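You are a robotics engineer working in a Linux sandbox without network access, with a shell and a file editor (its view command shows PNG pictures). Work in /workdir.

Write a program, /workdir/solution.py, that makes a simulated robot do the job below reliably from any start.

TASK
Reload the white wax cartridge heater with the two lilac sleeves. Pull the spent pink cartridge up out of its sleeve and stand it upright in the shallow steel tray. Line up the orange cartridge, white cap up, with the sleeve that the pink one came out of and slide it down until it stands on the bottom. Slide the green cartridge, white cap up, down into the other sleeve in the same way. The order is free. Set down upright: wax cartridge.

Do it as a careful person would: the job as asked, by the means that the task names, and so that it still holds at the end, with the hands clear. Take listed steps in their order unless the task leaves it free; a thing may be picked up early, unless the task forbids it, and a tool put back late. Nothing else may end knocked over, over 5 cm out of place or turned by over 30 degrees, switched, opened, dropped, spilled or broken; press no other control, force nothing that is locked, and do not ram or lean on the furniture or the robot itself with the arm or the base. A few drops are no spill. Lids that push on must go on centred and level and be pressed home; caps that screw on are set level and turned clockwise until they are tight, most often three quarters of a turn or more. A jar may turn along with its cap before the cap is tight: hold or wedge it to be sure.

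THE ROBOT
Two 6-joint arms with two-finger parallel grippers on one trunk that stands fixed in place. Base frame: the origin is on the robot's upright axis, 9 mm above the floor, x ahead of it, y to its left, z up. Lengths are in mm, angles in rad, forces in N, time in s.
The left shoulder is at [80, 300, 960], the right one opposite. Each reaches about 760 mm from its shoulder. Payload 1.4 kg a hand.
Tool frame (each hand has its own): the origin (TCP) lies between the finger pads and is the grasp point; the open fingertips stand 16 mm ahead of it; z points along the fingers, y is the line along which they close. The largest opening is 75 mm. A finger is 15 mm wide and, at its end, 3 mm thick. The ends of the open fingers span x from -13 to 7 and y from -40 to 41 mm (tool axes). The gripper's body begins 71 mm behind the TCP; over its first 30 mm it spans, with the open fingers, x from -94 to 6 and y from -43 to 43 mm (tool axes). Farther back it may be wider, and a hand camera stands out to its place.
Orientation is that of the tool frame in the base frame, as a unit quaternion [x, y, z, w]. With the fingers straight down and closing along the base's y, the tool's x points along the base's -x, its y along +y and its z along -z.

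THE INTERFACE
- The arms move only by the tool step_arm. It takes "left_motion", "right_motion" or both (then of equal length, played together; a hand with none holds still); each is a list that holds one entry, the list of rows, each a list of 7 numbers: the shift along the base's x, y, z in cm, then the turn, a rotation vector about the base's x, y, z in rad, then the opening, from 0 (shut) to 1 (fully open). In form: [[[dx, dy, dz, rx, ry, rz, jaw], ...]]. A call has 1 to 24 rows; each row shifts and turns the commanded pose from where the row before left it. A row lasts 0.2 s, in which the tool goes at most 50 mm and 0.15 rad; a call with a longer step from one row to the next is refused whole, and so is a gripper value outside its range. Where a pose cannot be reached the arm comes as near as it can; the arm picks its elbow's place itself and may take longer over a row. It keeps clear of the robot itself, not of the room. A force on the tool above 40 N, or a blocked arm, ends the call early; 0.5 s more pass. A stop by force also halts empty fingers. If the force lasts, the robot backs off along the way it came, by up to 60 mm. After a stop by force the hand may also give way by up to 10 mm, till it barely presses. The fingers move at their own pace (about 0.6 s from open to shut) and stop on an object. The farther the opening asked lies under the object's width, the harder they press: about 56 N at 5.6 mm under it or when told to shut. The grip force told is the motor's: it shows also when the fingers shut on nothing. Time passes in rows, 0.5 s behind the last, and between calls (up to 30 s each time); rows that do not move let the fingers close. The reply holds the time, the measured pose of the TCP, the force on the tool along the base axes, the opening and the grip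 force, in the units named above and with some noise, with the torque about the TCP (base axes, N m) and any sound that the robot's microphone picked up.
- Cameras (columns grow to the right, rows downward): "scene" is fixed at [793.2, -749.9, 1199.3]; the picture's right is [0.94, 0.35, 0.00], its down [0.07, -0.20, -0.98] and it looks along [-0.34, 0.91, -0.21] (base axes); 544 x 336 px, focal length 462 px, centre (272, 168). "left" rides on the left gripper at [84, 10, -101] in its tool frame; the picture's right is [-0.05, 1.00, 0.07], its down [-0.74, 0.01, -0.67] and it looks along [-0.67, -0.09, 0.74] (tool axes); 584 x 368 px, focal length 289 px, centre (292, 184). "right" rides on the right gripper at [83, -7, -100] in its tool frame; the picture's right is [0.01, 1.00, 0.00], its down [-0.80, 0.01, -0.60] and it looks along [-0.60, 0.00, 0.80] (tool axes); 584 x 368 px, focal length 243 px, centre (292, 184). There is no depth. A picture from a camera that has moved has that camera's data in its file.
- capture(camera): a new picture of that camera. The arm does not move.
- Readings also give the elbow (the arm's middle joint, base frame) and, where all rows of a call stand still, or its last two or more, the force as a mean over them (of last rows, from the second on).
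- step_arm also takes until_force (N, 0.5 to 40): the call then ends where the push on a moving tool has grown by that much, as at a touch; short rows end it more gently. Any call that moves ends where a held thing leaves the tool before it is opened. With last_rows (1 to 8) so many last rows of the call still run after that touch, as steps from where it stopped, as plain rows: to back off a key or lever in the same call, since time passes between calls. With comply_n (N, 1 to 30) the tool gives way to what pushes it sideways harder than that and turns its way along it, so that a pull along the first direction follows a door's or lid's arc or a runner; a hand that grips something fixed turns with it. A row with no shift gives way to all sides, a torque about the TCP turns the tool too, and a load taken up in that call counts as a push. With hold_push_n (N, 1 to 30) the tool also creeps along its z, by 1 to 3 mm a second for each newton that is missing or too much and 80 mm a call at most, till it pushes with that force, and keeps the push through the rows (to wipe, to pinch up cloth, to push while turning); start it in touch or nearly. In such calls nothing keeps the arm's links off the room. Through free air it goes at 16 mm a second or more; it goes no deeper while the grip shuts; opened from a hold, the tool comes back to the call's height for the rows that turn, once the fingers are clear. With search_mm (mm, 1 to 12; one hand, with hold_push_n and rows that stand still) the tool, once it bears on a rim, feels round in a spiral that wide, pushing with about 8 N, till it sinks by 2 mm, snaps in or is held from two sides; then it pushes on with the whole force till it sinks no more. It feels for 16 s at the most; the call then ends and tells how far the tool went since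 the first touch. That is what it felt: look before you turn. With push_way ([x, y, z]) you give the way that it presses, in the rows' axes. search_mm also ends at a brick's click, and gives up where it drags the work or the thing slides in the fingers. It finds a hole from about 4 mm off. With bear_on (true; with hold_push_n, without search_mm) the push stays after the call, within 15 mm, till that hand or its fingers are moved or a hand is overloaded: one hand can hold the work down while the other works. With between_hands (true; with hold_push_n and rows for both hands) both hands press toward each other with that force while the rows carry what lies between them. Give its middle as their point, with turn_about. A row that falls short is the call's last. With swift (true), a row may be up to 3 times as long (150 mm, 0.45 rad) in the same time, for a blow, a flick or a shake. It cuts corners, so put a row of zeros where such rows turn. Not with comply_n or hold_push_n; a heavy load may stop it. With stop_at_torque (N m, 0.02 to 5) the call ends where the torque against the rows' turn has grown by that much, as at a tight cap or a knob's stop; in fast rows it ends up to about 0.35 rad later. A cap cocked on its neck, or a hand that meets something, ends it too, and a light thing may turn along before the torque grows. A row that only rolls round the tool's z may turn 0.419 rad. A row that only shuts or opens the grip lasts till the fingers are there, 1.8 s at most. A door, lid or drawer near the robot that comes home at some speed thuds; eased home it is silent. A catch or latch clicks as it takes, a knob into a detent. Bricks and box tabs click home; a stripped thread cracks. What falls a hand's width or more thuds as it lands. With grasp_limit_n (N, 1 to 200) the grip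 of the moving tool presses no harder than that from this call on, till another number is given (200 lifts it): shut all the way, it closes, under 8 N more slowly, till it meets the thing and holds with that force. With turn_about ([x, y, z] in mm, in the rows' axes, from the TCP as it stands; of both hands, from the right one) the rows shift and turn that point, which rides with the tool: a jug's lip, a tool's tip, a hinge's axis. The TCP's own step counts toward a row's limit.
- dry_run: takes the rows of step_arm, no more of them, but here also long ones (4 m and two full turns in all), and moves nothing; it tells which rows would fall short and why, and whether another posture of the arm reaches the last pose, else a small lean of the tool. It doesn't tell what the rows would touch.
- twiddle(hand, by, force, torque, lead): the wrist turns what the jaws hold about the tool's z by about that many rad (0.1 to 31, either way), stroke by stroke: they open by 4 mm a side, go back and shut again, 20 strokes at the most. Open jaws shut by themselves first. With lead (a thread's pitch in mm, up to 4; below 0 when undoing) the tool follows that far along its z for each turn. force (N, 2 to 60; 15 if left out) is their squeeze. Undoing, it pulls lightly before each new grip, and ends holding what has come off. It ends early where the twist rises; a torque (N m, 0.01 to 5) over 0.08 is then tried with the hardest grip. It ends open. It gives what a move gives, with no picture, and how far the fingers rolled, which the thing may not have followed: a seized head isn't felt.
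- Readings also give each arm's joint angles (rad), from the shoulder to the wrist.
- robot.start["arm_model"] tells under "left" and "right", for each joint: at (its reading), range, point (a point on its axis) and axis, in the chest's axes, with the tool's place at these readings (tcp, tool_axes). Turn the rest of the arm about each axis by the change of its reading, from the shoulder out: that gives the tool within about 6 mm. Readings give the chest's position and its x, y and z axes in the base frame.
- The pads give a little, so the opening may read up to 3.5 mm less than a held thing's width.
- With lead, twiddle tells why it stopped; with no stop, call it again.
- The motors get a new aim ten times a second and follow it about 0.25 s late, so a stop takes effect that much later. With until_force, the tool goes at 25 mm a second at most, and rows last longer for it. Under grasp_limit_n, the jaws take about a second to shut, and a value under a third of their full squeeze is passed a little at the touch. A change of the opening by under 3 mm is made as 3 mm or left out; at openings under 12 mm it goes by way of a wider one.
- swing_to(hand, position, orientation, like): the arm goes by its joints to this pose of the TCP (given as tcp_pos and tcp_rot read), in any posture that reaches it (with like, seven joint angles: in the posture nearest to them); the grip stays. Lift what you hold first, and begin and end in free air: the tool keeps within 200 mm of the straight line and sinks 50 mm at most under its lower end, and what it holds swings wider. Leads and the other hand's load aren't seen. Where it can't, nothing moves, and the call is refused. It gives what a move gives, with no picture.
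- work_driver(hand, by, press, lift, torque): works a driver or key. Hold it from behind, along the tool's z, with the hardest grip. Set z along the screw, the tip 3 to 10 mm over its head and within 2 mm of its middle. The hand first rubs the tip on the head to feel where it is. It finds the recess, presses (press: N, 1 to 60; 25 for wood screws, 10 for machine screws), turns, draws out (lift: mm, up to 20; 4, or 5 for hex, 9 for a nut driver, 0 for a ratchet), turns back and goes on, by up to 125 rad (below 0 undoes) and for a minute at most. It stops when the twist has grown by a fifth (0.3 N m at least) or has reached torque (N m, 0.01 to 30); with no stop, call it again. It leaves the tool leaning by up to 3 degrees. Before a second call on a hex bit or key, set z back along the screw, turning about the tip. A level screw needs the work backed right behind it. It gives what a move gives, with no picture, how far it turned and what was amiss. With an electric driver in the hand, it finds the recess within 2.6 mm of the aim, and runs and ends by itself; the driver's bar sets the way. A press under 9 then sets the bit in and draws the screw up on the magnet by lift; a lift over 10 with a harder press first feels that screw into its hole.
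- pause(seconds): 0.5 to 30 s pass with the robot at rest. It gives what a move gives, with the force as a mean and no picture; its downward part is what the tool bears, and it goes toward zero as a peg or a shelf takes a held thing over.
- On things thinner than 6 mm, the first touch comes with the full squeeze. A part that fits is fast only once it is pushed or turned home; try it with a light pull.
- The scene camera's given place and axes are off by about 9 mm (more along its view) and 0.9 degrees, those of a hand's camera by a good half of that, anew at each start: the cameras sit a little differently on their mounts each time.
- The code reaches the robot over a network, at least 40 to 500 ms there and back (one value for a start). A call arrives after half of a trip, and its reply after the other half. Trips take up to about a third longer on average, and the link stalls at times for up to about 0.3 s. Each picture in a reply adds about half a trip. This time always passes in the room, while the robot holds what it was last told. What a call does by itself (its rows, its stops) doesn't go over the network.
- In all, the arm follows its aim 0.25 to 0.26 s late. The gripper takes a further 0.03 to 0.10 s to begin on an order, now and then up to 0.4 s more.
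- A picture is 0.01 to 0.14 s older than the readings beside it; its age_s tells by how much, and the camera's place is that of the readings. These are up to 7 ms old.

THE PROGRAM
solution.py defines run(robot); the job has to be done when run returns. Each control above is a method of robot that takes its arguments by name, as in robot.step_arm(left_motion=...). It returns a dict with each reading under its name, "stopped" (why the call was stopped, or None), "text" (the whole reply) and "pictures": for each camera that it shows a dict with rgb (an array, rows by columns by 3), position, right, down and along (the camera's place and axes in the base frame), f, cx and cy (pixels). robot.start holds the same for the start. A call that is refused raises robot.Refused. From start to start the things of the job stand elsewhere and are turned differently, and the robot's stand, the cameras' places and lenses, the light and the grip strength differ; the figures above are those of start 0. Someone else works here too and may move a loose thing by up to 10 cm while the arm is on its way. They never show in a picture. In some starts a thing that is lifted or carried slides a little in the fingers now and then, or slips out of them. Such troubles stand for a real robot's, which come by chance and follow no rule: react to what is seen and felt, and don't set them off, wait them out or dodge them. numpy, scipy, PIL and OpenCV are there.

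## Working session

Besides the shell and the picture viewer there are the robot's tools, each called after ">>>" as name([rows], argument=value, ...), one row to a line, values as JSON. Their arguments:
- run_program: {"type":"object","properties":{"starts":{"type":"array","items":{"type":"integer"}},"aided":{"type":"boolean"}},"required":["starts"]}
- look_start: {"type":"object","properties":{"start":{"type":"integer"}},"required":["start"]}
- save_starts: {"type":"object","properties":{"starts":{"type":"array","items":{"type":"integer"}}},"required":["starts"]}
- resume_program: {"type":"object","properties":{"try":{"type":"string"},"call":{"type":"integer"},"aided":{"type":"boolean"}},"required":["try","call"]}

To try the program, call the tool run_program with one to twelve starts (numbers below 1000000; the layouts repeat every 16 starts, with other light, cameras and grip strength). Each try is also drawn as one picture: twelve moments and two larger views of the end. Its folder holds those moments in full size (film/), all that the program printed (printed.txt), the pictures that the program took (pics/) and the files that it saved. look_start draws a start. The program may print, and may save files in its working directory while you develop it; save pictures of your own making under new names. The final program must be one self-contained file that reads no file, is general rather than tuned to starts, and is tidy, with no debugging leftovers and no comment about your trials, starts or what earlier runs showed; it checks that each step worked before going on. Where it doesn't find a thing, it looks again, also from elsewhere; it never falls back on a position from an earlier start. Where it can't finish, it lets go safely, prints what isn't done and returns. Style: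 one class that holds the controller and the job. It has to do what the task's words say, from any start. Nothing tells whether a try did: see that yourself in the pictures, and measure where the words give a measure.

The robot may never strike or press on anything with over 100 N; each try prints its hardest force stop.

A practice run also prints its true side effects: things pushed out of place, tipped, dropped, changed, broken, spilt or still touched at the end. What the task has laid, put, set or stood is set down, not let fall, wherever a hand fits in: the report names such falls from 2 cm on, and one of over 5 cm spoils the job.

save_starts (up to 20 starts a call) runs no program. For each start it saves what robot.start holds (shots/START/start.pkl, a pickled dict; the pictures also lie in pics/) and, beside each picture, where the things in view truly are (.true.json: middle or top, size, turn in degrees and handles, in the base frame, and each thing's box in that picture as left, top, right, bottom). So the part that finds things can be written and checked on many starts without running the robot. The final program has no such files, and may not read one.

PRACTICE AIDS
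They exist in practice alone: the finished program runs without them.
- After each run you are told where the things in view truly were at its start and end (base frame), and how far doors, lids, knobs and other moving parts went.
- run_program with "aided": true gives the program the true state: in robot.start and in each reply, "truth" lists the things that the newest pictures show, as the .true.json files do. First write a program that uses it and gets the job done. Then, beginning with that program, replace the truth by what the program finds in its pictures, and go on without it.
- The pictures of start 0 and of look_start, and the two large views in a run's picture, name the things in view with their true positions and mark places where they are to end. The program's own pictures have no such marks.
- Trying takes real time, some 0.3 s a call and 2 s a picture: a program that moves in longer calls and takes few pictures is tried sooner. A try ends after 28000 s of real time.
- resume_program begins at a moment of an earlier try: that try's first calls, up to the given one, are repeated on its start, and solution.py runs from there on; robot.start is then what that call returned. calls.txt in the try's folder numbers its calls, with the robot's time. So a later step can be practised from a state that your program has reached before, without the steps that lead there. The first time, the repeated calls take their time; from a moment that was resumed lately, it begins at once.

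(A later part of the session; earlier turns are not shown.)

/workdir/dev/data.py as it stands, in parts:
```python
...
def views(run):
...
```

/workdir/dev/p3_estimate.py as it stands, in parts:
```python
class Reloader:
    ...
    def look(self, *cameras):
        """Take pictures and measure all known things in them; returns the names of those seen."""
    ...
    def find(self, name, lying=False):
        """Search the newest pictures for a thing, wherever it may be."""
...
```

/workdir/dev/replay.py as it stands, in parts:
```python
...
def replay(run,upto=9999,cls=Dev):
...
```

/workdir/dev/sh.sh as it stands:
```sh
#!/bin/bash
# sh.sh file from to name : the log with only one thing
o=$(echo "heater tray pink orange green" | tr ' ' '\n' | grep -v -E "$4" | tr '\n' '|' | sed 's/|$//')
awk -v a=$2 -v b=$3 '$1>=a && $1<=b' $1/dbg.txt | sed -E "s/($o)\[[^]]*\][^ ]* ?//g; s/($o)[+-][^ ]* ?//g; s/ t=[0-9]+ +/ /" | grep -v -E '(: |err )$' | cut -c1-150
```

```bash
cd /workdir/dev && ./sh.sh ../runs/012_start208 118 142 orange | grep -v route; ./sh.sh ../runs/012_start208 258 300 orange | grep -v route; cat mont.py; ls ../runs/012_start208/ov | sed -n 60,90p | tr '\n' ' '
```

```text
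118 play r 3 at [612.3 -91.6 157.2] off [0.2 0.3 3.3] [0.0 -0.3 0.0] F [6 3 5] o 49.7 33.6  
119 err orange[-5 -12 1]y-0t0/0 grip[-0.1 0.0 97.6] mg1.3
119 LET_GO right 66.0
120 play r 3 at [611.8 -91.6 156.8] off [-0.2 0.1 -0.2] [-0.1 0.1 0.1] F [0 -1 0] o 65.5 0.0  
121 play r 9 at [553.9 -90.8 198.4] off [4.4 0.9 2.6] [0.2 -1.4 -0.1] F [4 2 2] o 65.5 0.1  
121 SURVEY
122 play l 10 at [346.5 213.2 273.7] off [0.2 0.1 -1.2] [0.4 0.0 0.0] F [2 -2 2] o 74.9 0.0  
123 play r 13 at [345.0 -210.4 278.1] off [-0.3 -0.6 3.7] [0.0 -0.3 -0.3] F [0 1 -0] o 74.6 0.1  
126 look 124l: orange-m0.52c0.27n31s2
126 look 125r: orange-m0.39c0.80n21s26
126 look 126s: orange+m0.85c1.00n29s0
126 err orange[-6 -12 1]y-0t0/0 
126 refr 126s: orange+m0.85c1.00n29s0
126 refr 124l: orange-m0.52c0.27n31s2
126 refr 125r: orange-m0.39c0.80n21s26
126 err orange[-6 -12 1]y-0t0/0 stand [4.8 9.0]
126 PLAN orange left w 23.0 pitch 25 from [656 282 97] -39 to None [560 225 97] -45 cost 4.25 1.9s
127 play r 10 at [299.9 -382.8 286.9] off [1.2 -2.5 -2.9] [0.2 0.9 -0.2] F [1 0 3] o 74.6 0.0  
127 PICK
128 play l 16 at [603.0 325.6 128.7] off [-1.7 0.4 0.7] [-0.2 0.4 0.1] F [-0 0 -0] o 54.1 0.1  
129 look 129l: orange-m0.50c0.40n46s6
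129 err orange[-5 -12 1]y-0t0/0 
129 SETBACK in pick the orange cartridge isn't where it was
129 LET_GO left 66.0
130 play l 3 at [602.0 325.4 129.9] off [0.6 0.1 0.6] [-0.0 -0.1 -0.3] F [-6 -2 -1] o 66.0 0.0  
131 play l 9 at [554.1 368.5 158.2] off [2.9 -0.4 -3.9] [-0.2 -0.0 0.3] F [4 1 0] o 66.0 0.1  
131 SURVEY
132 play l 14 at [344.5 209.3 277.2] off [-1.0 -0.7 2.4] [0.3 0.1 -0.5] F [-4 2 -4] o 74.9 0.1  
133 play r 10 at [346.4 -207.3 277.4] off [1.4 2.7 2.4] [0.1 -0.5 0.3] F [-2 -1 -0] o 74.6 0.1  
136 look 134l: orange-m0.61c0.27n29s4
136 look 135r: orange-m0.37c0.44n21s3
136 look 136s: orange+m0.85c1.00n29s0
136 err orange[-5 -12 1]y0t0/0 
136 refr 136s: orange+m0.85c1.00n29s0
136 refr 134l: orange-m0.61c0.27n29s4
136 refr 135r: orange-m0.37c0.44n21s3
136 err orange[-5 -12 1]y0t0/0 stand [4.8 8.7]
136 PLAN orange left w 23.0 pitch 25 from [656 282 97] -39 to None [560 225 97] -45 cost 4.32 2.0s
137 play r 10 at [297.3 -381.5 290.4] off [-1.8 -1.8 0.4] [0.0 0.2 0.0] F [0 -1 1] o 74.6 0.0  
137 PICK
138 play l 17 at [602.6 325.0 129.4] off [-1.0 0.5 1.1] [-0.2 0.3 0.1] F [-9 -2 -1] o 54.1 0.1  
139 look 139l: orange-m0.51c0.40n46s3
139 err orange[-6 -12 1]y0t0/0 
139 SETBACK in pick the orange cartridge isn't where it was
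139 LET_GO left 66.0
140 play l 3 at [604.7 325.5 132.2] off [1.9 -0.1 1.7] [-0.0 -0.7 -0.1] F [-0 1 1] o 66.0 0.1  
141 play l 9 at [552.1 368.5 159.3] off [-0.0 0.2 -4.3] [-0.1 0.7 0.4] F [5 1 1] o 66.0 0.1  
141 SURVEY
142 play l 14 at [345.0 210.1 277.2] off [-0.3 0.4 2.2] [0.3 -0.4 -0.6] F [-1 1 -2] o 74.9 0.1  
258 look 256l: orange-m0.62c0.30n29s4
258 look 257r: orange-m0.35c0.55n21s1
258 look 258s: orange+m0.83c1.00n31s0
258 err orange[-6 -12 -1]y-1t0/0 
258 refr 258s: orange+m0.83c1.00n31s0
258 refr 256l: orange-m0.62c0.30n29s4
258 refr 257r: orange-m0.35c0.55n21s1
258 err orange[-6 -12 -1]y-1t0/0 stand [4.8 10.7]
258 PLAN orange left w 50.0 pitch 19 from [656 281 97] 50 to None [560 225 97] 45 cost 8.39 1.9s
259 play r 10 at [299.4 -381.5 289.4] off [-0.5 -2.0 -0.9] [0.3 -0.1 -0.2] F [0 2 -4] o 74.6 0.1  
259 PICK
260 play l 21 at [611.4 225.6 124.1] off [-0.2 -0.3 2.7] [0.3 0.3 -0.0] F [-12 6 -2] o 65.8 0.1  
261 look 261l: orange+m0.70c0.96n56s8
261 err orange[-0 -18 -1]y-3t0/0 
262 play l 3 at [633.1 241.5 111.7] off [1.9 0.5 -1.3] [0.1 -0.4 0.3] F [7 -5 2] o 65.8 0.0  
263 play l 2 at [630.1 242.1 107.2] off [-0.3 0.4 -6.2] [0.1 0.8 -0.0] F [6 -4 -0] o 65.8 0.0  
264 play l 2 at [630.2 242.2 112.7] off [-0.3 0.4 -0.7] [-0.1 -0.0 -0.0] F [9 -4 0] o 65.8 0.0  
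265 look 265l: orange+m0.69c0.97n60s1
265 err orange[1 -18 -1]y-4t0/0 
266 play l 5 at [663.8 275.1 106.7] off [-0.1 -1.3 10.5] [-0.2 -0.8 -0.1] F [-5 0 -0] o 65.8 0.0  
267 play l 2 at [664.9 276.0 101.2] off [1.3 -0.7 4.2] [-0.2 -0.7 -0.2] F [1 -1 2] o 65.8 0.0  
268 play l 2 at [663.1 277.5 94.0] off [-0.5 0.8 -3.0] [0.2 0.5 0.1] F [5 -2 1] o 65.8 0.1  
269 look 269l: orange+m0.70c0.78n64s4
269 err orange[3 -20 -1]y-2t0/0 
270 play l 2 at [665.1 274.9 92.6] off [-0.9 0.1 -3.1] [-0.2 0.3 0.1] F [-11 6 -1] o 65.8 0.0  
271 play l 2 at [666.2 274.5 95.6] off [0.4 -0.4 -1.4] [0.2 0.0 -0.1] F [-5 2 0] o 65.8 0.1  
272 play l 3 at [666.1 274.8 95.8] off [-0.1 0.3 0.2] [0.0 -0.1 0.0] F [-2 0 -0] o 49.7 33.7  
273 play l 7 at [663.4 273.8 128.3] off [-3.0 -0.7 -8.6] [0.4 1.6 -0.1] F [-16 6 -3] o 49.7 33.6  
274 play l 3 at [665.5 275.1 131.2] off [-0.8 0.5 -6.5] [-0.0 1.0 -0.1] F [-3 1 -2] o 49.7 33.8  
276 look 275l: orange+m0.78c0.59n72s8
276 err orange[5 -12 5]y-1t1/2 grip[-6.7 -0.1 92.3] mg1.1
276 PUT
277 play l 12 at [557.0 221.2 137.2] off [1.5 1.1 3.2] [-0.0 -0.4 -0.1] F [5 -2 -1] o 49.7 33.4  
278 play r 15 at [410.6 -220.8 245.5] off [1.1 0.6 0.7] [-0.1 -0.3 -0.2] F [-5 1 -4] o 74.6 0.0  
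279 play r 15 at [494.7 -19.8 134.2] off [-1.0 0.6 1.2] [-0.4 -0.1 -0.1] F [-7 -0 -2] o 74.6 0.1  
279 LINE_UP 32.0
282 err orange[19 -9 -5]y-1t0/1 grip[-6.7 -0.1 92.3] mg0.4
282 SETBACK in line_up not where it was: orange
282 SURVEY
283 play r 14 at [423.8 -122.2 230.0] off [-0.3 -0.9 -3.9] [0.3 0.1 0.3] F [2 0 2] o 74.6 0.1  
284 play r 14 at [345.6 -208.2 279.9] off [0.4 2.2 4.6] [-0.0 -0.6 0.3] F [0 -2 1] o 74.6 0.1  
287 look 285l: orange+m0.76c0.60n70s9
287 look 287s: orange-m0.47c0.32n29s2
287 err orange[20 -8 0]y-1t1/1 grip[-7.9 -0.1 86.8] mg1.1
287 refr 287s: orange-m0.47c0.32n29s2
287 refr 285l: orange+m0.76c0.60n70s9
287 err orange[20 -8 0]y-1t1/1 stand [4.8 9.9]
287 PLAN orange left w 50.0 pitch 19 from [556 222 137] 45 to None [554 219 87] 45 cost 4.85 2.5s
288 play r 10 at [300.4 -382.8 286.1] off [1.2 -2.9 -2.8] [0.3 0.4 -0.4] F [1 2 1] o 74.6 0.1  
288 PUT
289 play l 3 at [555.2 218.4 129.6] off [0.3 -0.6 0.8] [-0.5 -0.0 -0.4] F [4 -2 -0] o 49.7 32.8  
290 play r 22 at [519.0 -37.2 139.6] off [-1.1 1.6 2.0] [-0.0 -0.4 -0.2] F [-4 -1 -1] o 74.6 0.1  
290 LINE_UP 32.0
293 look 291l: orange+m0.76c0.60n70s5
293 look 292r: orange-m0.43c0.61n18s4
293 look 293s: orange-m0.44c0.26n29s6
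293 err orange[19 -8 1]y-0t1/1 grip[-7.9 -0.1 86.6] mg0.9
294 play l 3 at [553.9 218.9 122.0] off [-0.9 -0.3 3.4] [0.0 -0.3 -0.1] F [-1 -1 1] o 49.7 33.7  
297 look 295l: orange+m0.79c0.62n70s5
297 look 296r: orange-m0.46c0.63n18s3
297 look 297s: orange+m0.51c0.27n28s3
297 err orange[19 -9 1]y-1t1/1 grip[-8.1 -0.1 86.4] mg1.4
298 play l 7 at [555.4 219.9 99.0] off [0.5 0.8 0.7] [0.2 -0.4 0.3] F [-1 -0 1] o 49.7 34.0  
298 LINE_UP 14
import sys,glob
from PIL import Image,ImageDraw
def mont(fs,out,cols=3,sc=1.0):
    W,H=int(584*sc),int(368*sc)
    M=Image.new('RGB',(cols*W,((len(fs)+cols-1)//cols)*H))
    for i,f in enumerate(fs):
        im=Image.open(f).convert('RGB')
        if 'left' in f or 'right' in f: im=im.rotate(180)
        im=im.resize((int(im.width*sc),int(im.height*sc)),Image.LANCZOS)
        ImageDraw.Draw(im).text((3,3),f.split('/')[-1],fill='yellow')
        M.paste(im,((i%cols)*W,(i//cols)*H))
    M.save(out)
if __name__=='__main__':
    mont(sys.argv[3:],'/workdir/dev/m.png',int(sys.argv[1]),float(sys.argv[2]))
124l.jpg 125r.jpg 126s.jpg 129l.jpg 134l.jpg 135r.jpg 136s.jpg 139l.jpg 144l.jpg 145r.jpg 146s.jpg 149l.jpg 154l.jpg 155r.jpg 156s.jpg 159l.jpg 164l.jpg 165r.jpg 166s.jpg 169l.jpg 175l.jpg 176r.jpg 177s.jpg 180l.jpg 185l.jpg 186r.jpg 187s.jpg 190l.jpg 196l.jpg 197r.jpg 198s.jpg 
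```

```bash
cd /workdir/dev && o=../runs/012_start208/ov; python mont.py 2 1.5 $o/124l.jpg $o/125r.jpg $o/126s.jpg $o/129l.jpg $o/261l.jpg $o/280l.jpg; ./sh.sh ../runs/012_start208 0 55 orange | grep -E 'orange' | head -40
```

```text
  7 find orange () {} True [653.8 283.6 -0.0] 2.5s
  7 refr 5l: orange-m0.48c0.27n32s5
  7 refr 6r: orange-m0.28c0.58n21s0
  7 refr 7s: orange+m0.83c1.00n31s8
  7 err orange[-8 -8 3]y-1t0/0 stand [4.6 7.2]
 12 look 10l: orange-m0.46c0.13n36s2
 12 look 11r: orange-m0.31c0.38n25s1
 12 look 12s: orange+m0.84c1.00n31s1
 12 err orange[-8 -6 2]y-1t0/0 
 12 refr 12s: orange+m0.84c1.00n31s1
 12 refr 10l: orange-m0.46c0.13n36s2
 12 refr 11r: orange-m0.31c0.38n25s1
 12 err orange[-8 -6 2]y-1t0/0 stand [4.5 7.6]
 15 err orange[-9 -6 1]y-1t0/0 
 18 err orange[-9 -6 1]y-1t0/0 
 22 err orange[-9 -6 1]y-1t0/0 
 29 look 29l: orange-m0.44c0.27n25s5
 29 err orange[-9 -6 1]y-1t0/0 grip[0.1 -0.1 99.3] mg2.9
 34 look 32r: orange-m0.37c0.82n42s3
 34 look 33l: orange-m0.42c0.60n43s1
 34 look 34s: orange+m0.82c1.00n29s0
 34 err orange[-7 -9 0]y-1t0/0 grip[-1.4 -0.3 98.2] mg3.5
 38 look 36r: orange-m0.34c0.73n42s1
 38 look 37l: orange-m0.50c0.36n42s3
 38 look 38s: orange+m0.84c1.00n29s0
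 38 err orange[-7 -9 0]y-1t0/0 grip[-1.3 -0.2 98.3] mg3.4
 42 look 40r: orange-m0.28c0.84n49s0
 42 look 41l: orange-m0.51c0.40n41s6
 42 look 42s: orange+m0.84c1.00n29s0
 42 err orange[-6 -9 0]y-1t0/0 grip[-0.2 -0.3 98.8] mg3.4
 44 look 44r: orange-m0.25c0.77n54s2
 44 err orange[-6 -9 0]y-1t0/0 grip[-0.3 -0.1 98.8] mg3.1
 46 look 46r: orange-m0.26c0.74n55s4
 46 err orange[-6 -9 0]y-1t0/0 grip[-0.4 -0.1 98.7] mg3.1
 48 look 48r: orange-m0.30c0.88n54s8
 48 err orange[-6 -9 0]y-1t0/0 grip[-0.4 -0.1 98.7] mg3.4
 55 look 53l: orange-m0.50c0.31n31s1
 55 look 54r: orange-m0.33c0.57n21s2
 55 look 55s: orange+m0.84c1.00n29s0
 55 err orange[-7 -8 0]y-0t0/0 
```

View /workdir/dev/m.png

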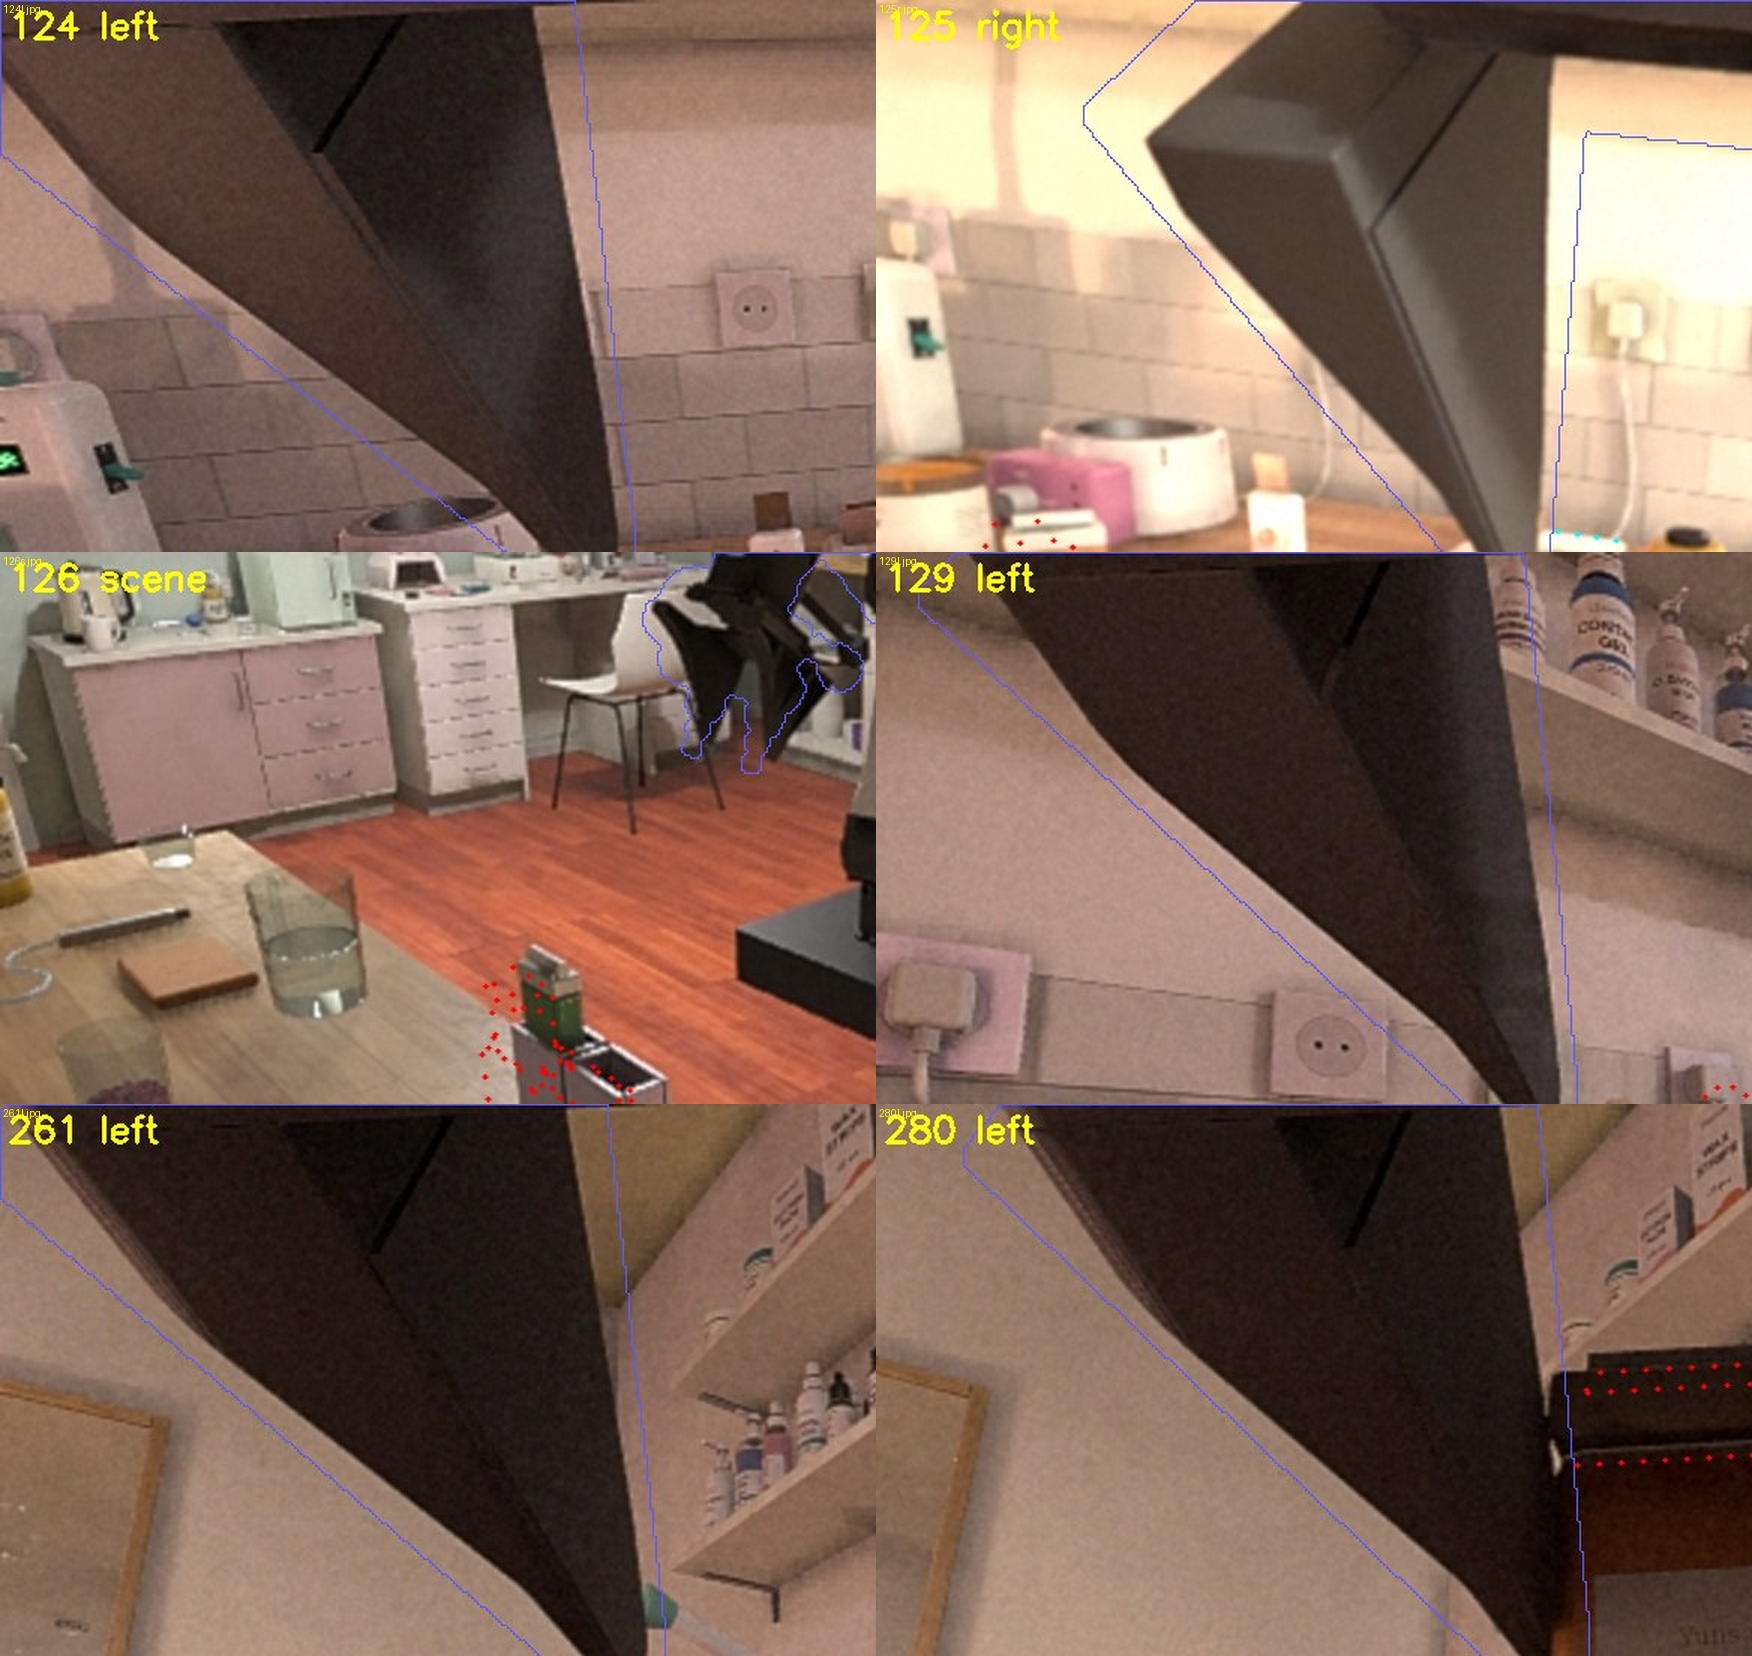

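```bash
cd /workdir/dev && cat ov.py; o=../runs/012_start208/ov; python - <<'E'
from PIL import Image
o='/workdir/runs/012_start208/ov/'
fs=['124l','125r','126s','129l','007s','005l']
M=Image.new('RGB',(2*876,3*552))
for i,f in enumerate(fs):
    im=Image.open(o+f+'.jpg');M.paste(im.resize((int(im.width*.75),int(im.height*.75)),Image.LANCZOS),((i%2)*876,(i//2)*552))
M.save('m.png')
E
head -22 ../runs/012_start208/dbg.txt | cut -c1-220
```

```text
import sys,glob,cv2,numpy as np
d,cols,sc=sys.argv[1],int(sys.argv[2]),float(sys.argv[3])
fs=[f for n in sys.argv[4:] for f in (sorted(glob.glob(f'{d}/ov/{int(n):03d}*')) if n.isdigit() else sorted(glob.glob(n if '/' in n else f'{d}/ov/{n}*')))]
ims=[cv2.imread(f) for f in fs];W=max(i.shape[1] for i in ims);H=max(i.shape[0] for i in ims)
M=np.zeros((H*((len(ims)+cols-1)//cols),W*cols,3),np.uint8)
for i,im in enumerate(ims):M[i//cols*H:i//cols*H+im.shape[0],i%cols*W:i%cols*W+im.shape[1]]=im
cv2.imwrite('/workdir/dev/m.png',cv2.resize(M,None,fx=sc,fy=sc,interpolation=cv2.INTER_AREA))
  1 t=3   play l 11 at [299.3 299.4 199.6] off [-0.7 -0.6 -0.4] [0.1 0.4 0.3] F [-0 -0 -2] o 74.9 0.1  
  2 t=6   play r 12 at [299.5 -300.6 199.5] off [-0.5 -0.6 -0.5] [0.1 0.2 -0.2] F [0 1 -3] o 74.9 0.0  
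  2 t=6 SURVEY
  2 t=6  route left clear [183 183 250] via [300 297 201 329 241 248 345 210 275]
  3 t=8   play l 8 at [345.4 210.0 275.5] off [0.4 0.0 0.5] [-0.1 -0.1 -0.2] F [-1 1 1] o 74.9 0.0  
  3 t=8  route right clear [183 183 245] via [302 -296 204 340 -220 267 345 -210 275]
  4 t=10   play r 8 at [345.0 -209.2 276.1] off [-0.0 0.8 1.1] [0.0 -0.1 0.3] F [-0 -1 0] o 74.9 0.0  
  7 t=10   look 5l: 
  7 t=10   look 6r: 
  7 t=10   look 7s: 
  7 t=10 find heater () {} True [612.2 -52.7 -0.0] 2.6s
  7 t=10 find tray () {} True [631.9 120.9 -0.0] 0.9s
  7 t=10 find pink () {} True [611.5 -18.4 57.4] 2.5s
  7 t=10 find green () {} True [680.6 -219.0 0.0] 2.4s
  7 t=10 find orange () {} True [653.8 283.6 -0.0] 2.5s
  7 t=10   refr 5l: heater+m0.83c1.00n65s1 tray+m0.89c1.00n27s0 pink+m0.81c1.00n20s1 green+m0.83c1.00n16s6 orange-m0.48c0.27n32s5
  7 t=10   refr 6r: heater+m0.78c0.96n75s10 tray+m0.85c1.00n22s1 pink+m0.78c0.93n11s1 green+m0.77c0.96n33s0 orange-m0.28c0.58n21s0
  7 t=10   refr 7s: heater-m0.52c0.97n58s3 tray+m0.70c0.75n29s2 pink-m0.51c0.46n15s4 green-m0.25c0.33n20s2 orange+m0.83c1.00n31s8
  7 t=10   err pink[17 -5 2]y-1t0/0 orange[-8 -8 3]y-1t0/0 green[14 -5 3]y-2t0/0 heater[17 -5 2]y-0t0/0 tray[19 -7 2]y-1t0/0 stand [4.6 7.2]
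  7 t=10  route left clear [255 210 210] via [358 212 297 398 172 266 420 150 250]
  8 t=24   play l 7 at [417.2 151.7 250.7] off [-3.3 1.6 0.5] [0.4 0.0 0.2] F [-2 3 -1] o 74.9 0.1  
  8 t=24  route right clear [234 178 178] via [379 -184 274 420 -150 250 420 -150 250]
```

View /workdir/dev/m.png

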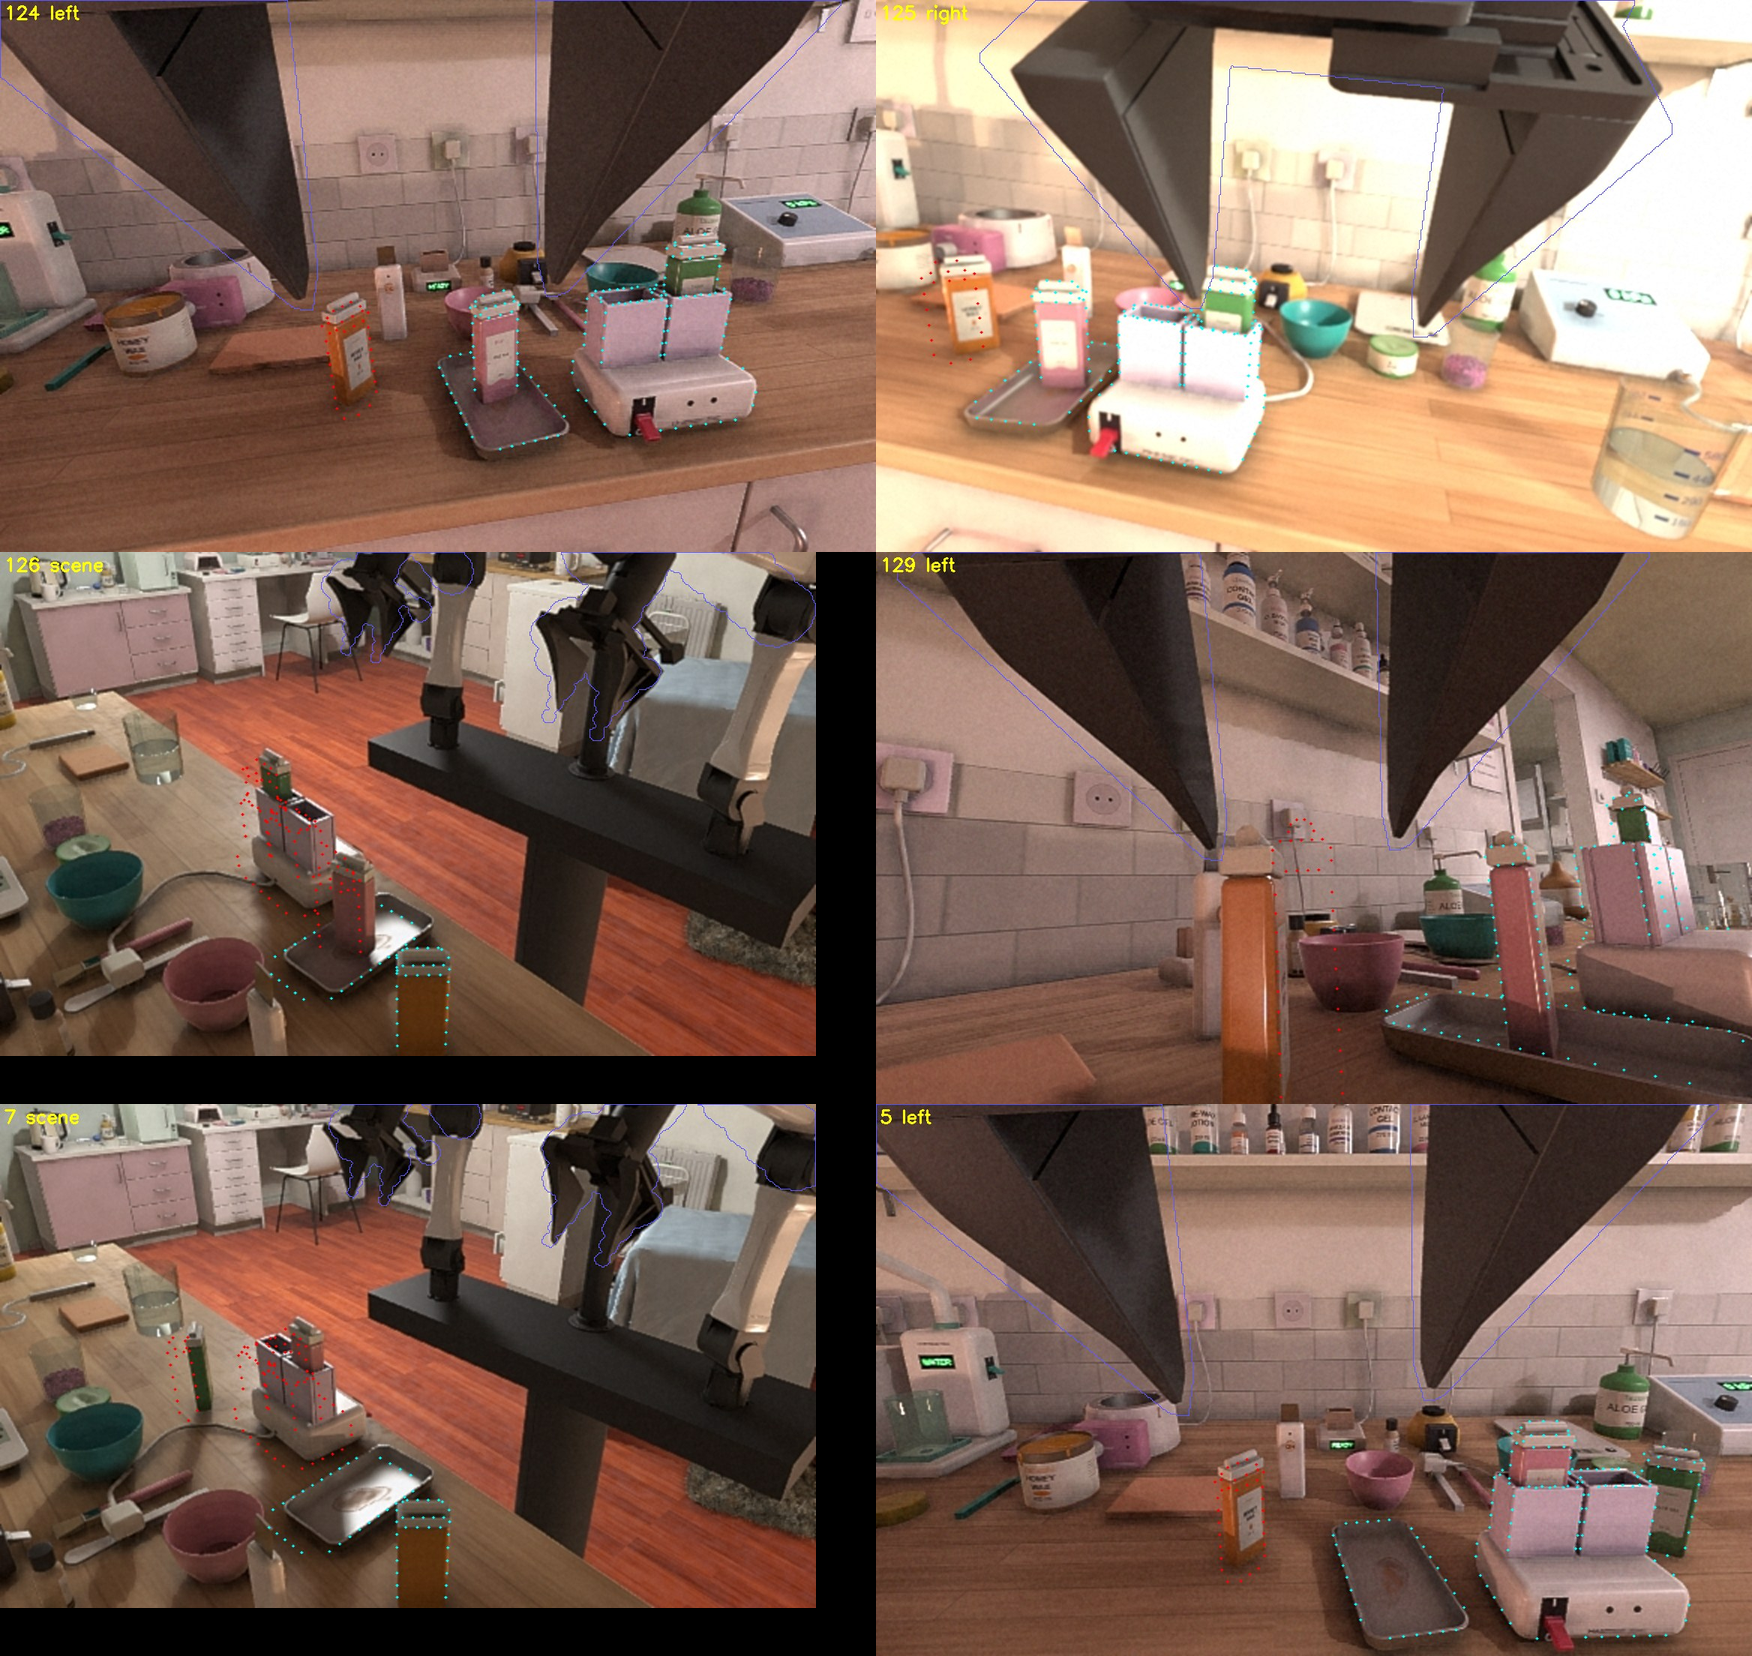

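```bash
cd /workdir/dev && cat replay.py && for d in ../runs/00[789]* ../runs/01[02]*; do echo "$(basename $d) $(grep -E '^ +(7|12) .* refr' $d/dbg.txt | sed -E 's/.*refr +//; s/([a-z])[a-z]+([+-])m([0-9.]+)c[^ ]*/\1\2/g; s/ //g' | tr '\n' ' ')"; done
```

```text
# perception-only replay of a recorded run
import sys,pickle,glob;sys.path.insert(0,'/workdir/dev')
from wrap import *
class Fake:
    Refused=Exception
    def __init__(s,run):s.rec=pickle.load(open(run+'/log.pkl','rb'));s.start=s.rec[0][2];s.i=1
    def capture(s,camera):s.i+=1;return s.rec[s.i-1][2]
    def step_arm(s):s.i+=1;return s.rec[s.i-1][2]
def replay(run,upto=9999,cls=Dev):
    fk=Fake(run);cls.out='/tmp/r/'+run.split('/')[-1];os.makedirs(cls.out,exist_ok=True)
    d=cls(Tape(fk));d.calibrate()
    while fk.i<min(len(fk.rec),upto):
        k,kw,r=fk.rec[fk.i]
        if k=='step_arm':
            h='left' if 'left_motion' in kw else 'right';q=d.joints[h];jaw=kw[h+'_motion'][0][-1][6]
            if jaw>0 and d.held(h):d.loosen(h)
            was=d.jaw[h];d.jaw[h]=jaw*75
            d.note(d.robot.step_arm());d.moved(h,q)
            if jaw==0 and was>0 and d.opening[h]>6:
                n=min((c for c in CARTRIDGES if c in d.known()),key=lambda c:norm(carry(d.where(c),97*Z[None])[0]-d.tool(h)[:3,3]))
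                Gs=[inv(d.where(n)@pose(turn=a*Z))@d.tool(h) for a in (0,np.pi)]
                G=min(possible_grasps(True),key=lambda G:min(norm(gap(G,g)[3:]) for g in Gs));g=min(Gs,key=lambda g:norm(gap(G,g)[3:]));st=slip(G,g);G=G@pose(st[:3],st[3:]);d.things[n].grasp=G
                d.expect(n,inv(G),d.loose((3,1,3),(1,3,1)),h)
            try:d.check_grip(h)
            except Setback:pass
            continue
        cams=[];j=fk.i
        while j<len(fk.rec) and fk.rec[j][0]=='capture' and fk.rec[j][1]['camera'] not in cams:cams.append(fk.rec[j][1]['camera']);j+=1
        if 'scene' in cams and not any(d.held(c) for c in cams[:-1]):
            if d.refresh(*cams):d.map_counter()
        else:d.look(*cams)
    return d
if __name__=='__main__':
    for run in sorted(sum((glob.glob(f'/workdir/runs/{a}') for a in sys.argv[1:]),[])):replay(run)
007_start0 5l:h+t+p+g+o+ 6r:h+t+g+o+ 7s:h+t+p+g+o+ 12s:h+t+p+g+o+ 10l:h+t+g+o+ 11r:h+t+p+g+o+ 
007_start1 5l:h+t+p+g+o+ 6r:h+t+p+g+o+ 7s:h-t-g+o+ 12s:h-t-p-g+o+ 10l:h+t+p+g+o+ 11r:h+t+p+g+o+ 
007_start2 5l:h+t+p+g+o+ 6r:h+t+p+g+o+ 7s:h-t-p-g+o+ 12s:h-t-p-g+o+ 10l:h+t+p+g+o+ 11r:h+t+p+g+o+ 
007_start5 5l:h+t+p+o+ 6r:h+t+p+g+o+ 7s:h+t+p+g+o+ 12s:h+t+p+g+o+ 10l:h+t+p+o+ 11r:h+t+p+g+o+ 
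008_start2 5l:h+t+p+g+o+ 6r:h+t+p+g+o+ 7s:h+t+p+g+o+ 12s:h+t+p+g+o+ 10l:h+t+p+g+o+ 11r:h+t+p+g+o+ 
008_start3 5l:h+t+p+g+o+ 6r:h+t+g+o+ 7s:h+t+p+g+o+ 12s:h+t+p+g+o+ 10l:h+t+g+o+ 11r:h+t+p+g+o+ 
008_start4 5l:h+t+p+g+o+ 6r:h+t+p+g+o+ 7s:h+t+p+g+o+ 12s:h+t+p+g+o+ 10l:h+t+p+g+o+ 11r:h+t+p+g+o+ 
008_start6 5l:h+t+p+g+o+ 6r:h+t+p+g+o+ 7s:h+t+p+g+o+ 12s:h+t+p+g+o+ 10l:h+t+p+o+ 11r:h+t+p+g+o+ 
008_start7 5l:h+t+p+g+o+ 6r:h+t+p+g+o+ 7s:h+t+p+g+o+ 12s:h+t+p+g+o+ 10l:h+t+p+g+o+ 11r:h+t+p+g+o+ 
008_start8 5l:h+t+p+g+o+ 6r:h+t+p+g+o+ 7s:h+t+p+g+o+ 12s:h+t+p+g+o+ 10l:h+t+p+g+o+ 11r:h+t+p+g+o+ 
009_start10 5l:h+t+p+g+o+ 6r:h+t+p+g+o+ 7s:h+t+p+g+o+ 12s:h+t+p+g+o+ 10l:h+t+p+o+ 11r:h+t+p+g+o+ 
009_start11 5l:h+t+p+g+o+ 6r:h+t+p+g+o+ 7s:h+t+p+g+o+ 12s:h+t+p+g+o+ 10l:h+t+p+g+o+ 11r:h+t+p+g+o+ 
009_start12 5l:h+t+p+o+ 6r:h+t+g+o+ 7s:h+t+p+g+o+ 12s:h+t+p+g+o+ 10l:h+t+o+ 11r:h+t+p+g+o+ 
009_start13 5l:h+t+p+o+ 6r:h+t+p+g+o+ 7s:h+t+p+g+o+ 12s:h+t+p+g+o+ 10l:h+t+p+o+ 11r:h+t+p+g+o+ 
009_start14 5l:h+t+p+g+o+ 6r:h+t+g+o+ 7s:h+t+p+g+o+ 12s:h+t+p+g+o+ 10l:h+t+p+g+o+ 11r:h+t+p+g+o+ 
009_start15 5l:h+t+p+g+o+ 6r:h+t+p+g+o+ 7s:h+t+p+g+o+ 12s:h+t+p+g+o+ 10l:h+t+p+o+ 11r:h+t+p+g+o+ 
009_start3 5l:h+t+p+g+o+ 6r:h+t+g+o+ 7s:h+t+p+g+o+ 12s:h+t+p+g+o+ 10l:h+t+g+o+ 11r:h+t+p+g+o+ 
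009_start9 5l:h+t+p+o+ 6r:h+t+p+g+o+ 7s:h+t+p+g+o+ 12s:h+t+p+g+o+ 10l:h+t+p+g+o+ 11r:h+t+p+g+ 
010_start17 5l:h+t+p+g+o+ 6r:h+t+g+o+ 7s:h+t+p+g+o+ 12s:h+t+p+g+o+ 10l:h+t+p+g+o+ 11r:h+t+p+g+o+ 
010_start18 5l:h+t+p+g+o+ 6r:h+t+g+o+ 7s:h+t+p+g+o+ 12s:h+t+p+g+o+ 10l:h+t+p+g+o+ 11r:h+t+p+g+o+ 
010_start20 5l:h+t+p+g+o+ 6r:h+t+g+o+ 7s:h+t+p+g+o+ 12s:h+t+p+g+o+ 10l:h+t+p+g+o+ 11r:h+t+p+g+o+ 
010_start26 5l:h+t+p+o+ 6r:h+t+g+o+ 7s:h+t+p+g+o+ 12s:h+t+p+g+o+ 10l:h+t+p+o+ 11r:h+t+g+o+ 
010_start30 5l:h+t+p+g+o+ 6r:h+t+p+g+o+ 7s:h+t+p+g+o+ 12s:h+t+p+g+o+ 10l:h+t+p+g+o+ 11r:h+t+p+g+o+ 
010_start31 5l:h+t+p+o+ 6r:h+t+p+g+o+ 7s:h+t+g+o+ 12s:h+t+p+g+o+ 10l:h+t+p+o+ 11r:h+t+p+g+o+ 
012_start200 5l:h+t+p+g+o+ 6r:h+t+p+g+o+ 7s:h+t+p+g+o+ 12s:h+t+p+g+o+ 10l:h+t+p+g+o+ 11r:h+t+p+g+o+ 
012_start201 5l:h+t+p+g+o+ 6r:h+t+p+g+ 7s:h+t+p+g+o+ 12s:h+t+p+g+o+ 10l:h+t+p+g+o+ 11r:h+t+p+g+ 
012_start202 5l:h+t+p+o+ 6r:h+t+p+g+o+ 7s:h+t+p+g+o+ 12s:h+t+p+g+o+ 10l:h+t+p+o+ 11r:h+t+p+g+o+ 
012_start203 5l:h+t+p+g+o+ 6r:h+t+p+g+o+ 7s:h+t+p+g+o+ 12s:h+t+p+g+o+ 10l:h+t+p+g+o+ 11r:h+t+p+g+o+ 
012_start204 5l:h+t+p+o+ 6r:h+t+g+o+ 7s:h+t+p+g+o+ 12s:h+t+p+g+o+ 10l:h+t+p+o+ 11r:h+t+p+g+o+ 
012_start205 5l:h+t+p+o+ 6r:h+t+p+g+o+ 7s:h+t+p+g+o+ 12s:h+t+p+g+o+ 10l:h+t+p+o+ 11r:h+t+p+o+ 
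012_start206 5l:h+t+p+g+o+ 6r:h+t+p+g+o+ 7s:h+t+o+ 12s:h+t+o+ 10l:h+t+p+g+o+ 11r:h+t+p+g+o+ 
012_start207 5l:h+t+p+g+o+ 6r:h+t+p+g+o+ 7s:h+t+p+g+o+ 12s:h+t+p+g+o+ 10l:h+t+p+g+o+ 11r:h+t+p+g+o+ 
012_start208 5l:h+t+p+g+o- 6r:h+t+p+g+o- 7s:h-t+p-g-o+ 12s:h-t+p-g-o+ 10l:h+t+p+g+o- 11r:h+t+p+g+o- 
012_start209 5l:h+t+p+g+o+ 6r:h+t+g+o+ 7s:h+t+p+g+o+ 12s:h+t+p+g+o+ 10l:h+t+p+g+o+ 11r:h+t+p+g+o+ 
012_start210 5l:h+t+p+g+o+ 6r:h+t+p+g+o+ 7s:h+t+p+g+o+ 12s:h+t+p+g+o+ 10l:h+t+p+g+o+ 11r:h+t+p+g+o+ 
012_start211 5l:h+t+p+g+o+ 6r:h+t+g+ 7s:h+t+p+g+o+ 12s:h+t+p+g+o+ 10l:h+t+g+o+ 11r:h+t+p+g+ 
```

```bash
cd /workdir/dev && cat > h1.py <<'E'
# first heater search with several seeds: in which views is it seen, and how well
import sys;from replay import *
runs=sorted(sum((glob.glob(f'/workdir/runs/{a}') for a in sys.argv[2:]),[]))
for run in runs:
    if not os.path.exists(run+'/log.pkl'):continue
    d=replay(run,5);d.look(*HANDS,'scene');st,cv=d.state.copy(),d.covariance.copy();o=[]
    for seed in range(int(sys.argv[1])):
        d.state,d.covariance=st.copy(),cv.copy();d.rng=np.random.default_rng(seed);d.fits={}
        for v in d.views.values():v.seen.clear()
        d.find('heater');s=''
        for c,v in d.views.items():
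            f=d.fits.get((id(v.seen),'heater'))
            s+=f"{c[0]}{'+' if 'heater' in v.seen else '-'}"+(f"{f.match*100:.0f}/{f.surprise:.0f} " if f else ' ')
        o.append(s)
    print(run[14:],' | '.join(o),flush=True)
E
export OMP_NUM_THREADS=1 OPENBLAS_NUM_THREADS=1
(python h1.py 3 '012*' '007*' > /tmp/a.txt & python h1.py 3 '00[89]*' '010*' > /tmp/b.txt; wait); cat /tmp/a.txt /tmp/b.txt
```

```text
007_start0 l+80/3 r+82/1 s+68/2  | l+80/3 r+82/1 s+68/2  | l+81/3 r+82/1 s+69/3 
007_start1 l+79/4 r+77/0 s+78/2  | l+79/3 r+77/1 s+77/2  | l+78/4 r+77/0 s+77/2 
007_start2 l+81/1 r+80/3 s+77/2  | l+81/1 r+80/3 s+77/2  | l+81/1 r+79/3 s+77/2 
007_start5 l+80/3 r+82/1 s+73/3  | l+80/2 r+82/3 s+74/2  | l+81/3 r+83/1 s+73/3 
012_start200 l+81/2 r+75/2 s+74/2  | l+81/4 r+76/1 s+74/2  | l+81/3 r+76/1 s+74/2 
012_start201 l+82/5 r+83/1 s+79/4  | l+82/5 r+83/1 s+79/4  | l+82/5 r+83/1 s+79/4 
012_start202 l+82/3 r+79/5 s+76/4  | l+82/3 r+79/5 s+76/4  | l+82/3 r+79/5 s+76/4 
012_start203 l+80/5 r+80/2 s+78/2  | l+80/6 r+80/1 s+78/1  | l+80/5 r+80/3 s+77/1 
012_start204 l+78/2 r+81/1 s+79/2  | l+78/2 r+80/1 s+78/2  | l+78/2 r+81/1 s+79/2 
012_start205 l+79/3 r+82/2 s+76/3  | l+79/3 r+82/2 s+76/3  | l+79/3 r+82/3 s+76/3 
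012_start206 l+80/2 r+81/1 s+81/3  | l+80/2 r+81/1 s+82/3  | l+80/2 r+81/1 s+82/3 
012_start207 l+79/6 r+82/1 s+75/6  | l+79/6 r+82/1 s+75/6  | l+79/7 r+82/1 s+75/6 
012_start208 l+83/1 r+77/10 s-52/2  | l+83/1 r+78/10 s-51/3  | l+83/7 r+77/7 s-52/3 
012_start209 l+82/2 r+84/0 s+78/4  | l+82/2 r+84/0 s+78/4  | l+82/2 r+84/0 s+78/4 
012_start210 l+82/1 r+78/3 s+76/1  | l+82/1 r+78/3 s+76/2  | l+82/1 r+78/3 s+76/2 
012_start211 l+83/1 r+81/2 s+72/1  | l+83/1 r+81/2 s+72/1  | l+83/1 r+81/1 s+72/1 
008_start2 l+81/1 r+80/4 s+77/1  | l+81/1 r+80/4 s+77/1  | l+81/2 r+79/3 s+77/1 
008_start3 l+83/1 r+77/3 s+75/3  | l+83/1 r+77/3 s+76/4  | l+83/1 r+77/3 s+75/3 
008_start4 l+80/1 r+79/2 s+76/1  | l+80/1 r+79/2 s+76/1  | l+80/1 r+79/2 s+76/1 
008_start6 l+82/2 r+82/1 s+81/1  | l+82/3 r+82/1 s+81/1  | l+82/2 r+81/1 s+81/1 
008_start7 l+81/4 r+83/1 s+77/5  | l+81/4 r+83/1 s+77/4  | l+82/4 r+84/1 s+77/5 
008_start8 l+80/2 r+80/1 s+75/2  | l+81/2 r+80/1 s+75/2  | l+80/1 r+80/5 s+74/2 
009_start10 l+81/2 r+80/4 s+69/4  | l+81/1 r+79/5 s+69/4  | l+81/2 r+80/4 s+69/4 
009_start11 l+80/4 r+80/2 s+78/2  | l+81/3 r+80/3 s+78/2  | l+81/3 r+80/2 s+77/2 
009_start12 l+78/2 r+75/7 s+78/1  | l+78/2 r+75/7 s+79/1  | l+79/2 r+75/7 s+79/1 
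009_start13 l+78/4 r+81/2 s+76/3  | l+77/5 r+81/1 s+76/2  | l+77/4 r+81/1 s+76/3 
009_start14 l+82/1 r+79/1 s+78/0  | l+82/1 r+79/1 s+77/0  | l+82/1 r+79/1 s+77/1 
009_start15 l+79/10 r+82/3 s+80/2  | l+79/15 r+82/1 s+80/2  | l+79/10 r+82/4 s+80/2 
009_start3 l+84/1 r+78/2 s+76/3  | l+84/1 r+78/2 s+77/4  | l+84/1 r+78/2 s+75/2 
009_start9 l+81/3 r+82/1 s+80/1  | l+81/3 r+82/1 s+80/1  | l+81/3 r+82/2 s+80/1 
010_start17 l+80/2 r+80/0 s+77/1  | l+80/2 r+80/0 s+77/1  | l+80/2 r+80/0 s+77/1 
010_start18 l+83/1 r+79/3 s+64/1  | l+83/3 r+80/2 s+64/1  | l+83/1 r+80/3 s+65/1 
010_start20 l+82/2 r+83/0 s+79/1  | l+82/2 r+83/0 s+79/1  | l+82/1 r+83/1 s+79/1 
010_start26 l+82/2 r+79/4 s+78/1  | l+82/1 r+80/7 s+78/2  | l+81/1 r+79/7 s+78/2 
010_start30 l+82/1 r+79/3 s+79/2  | l+81/3 r+79/1 s+79/2  | l+82/1 r+79/3 s+79/2 
010_start31 l+80/6 r+82/2 s+82/1  | l+80/6 r+81/2 s+82/2  | l+80/5 r+81/2 s+82/2 
```

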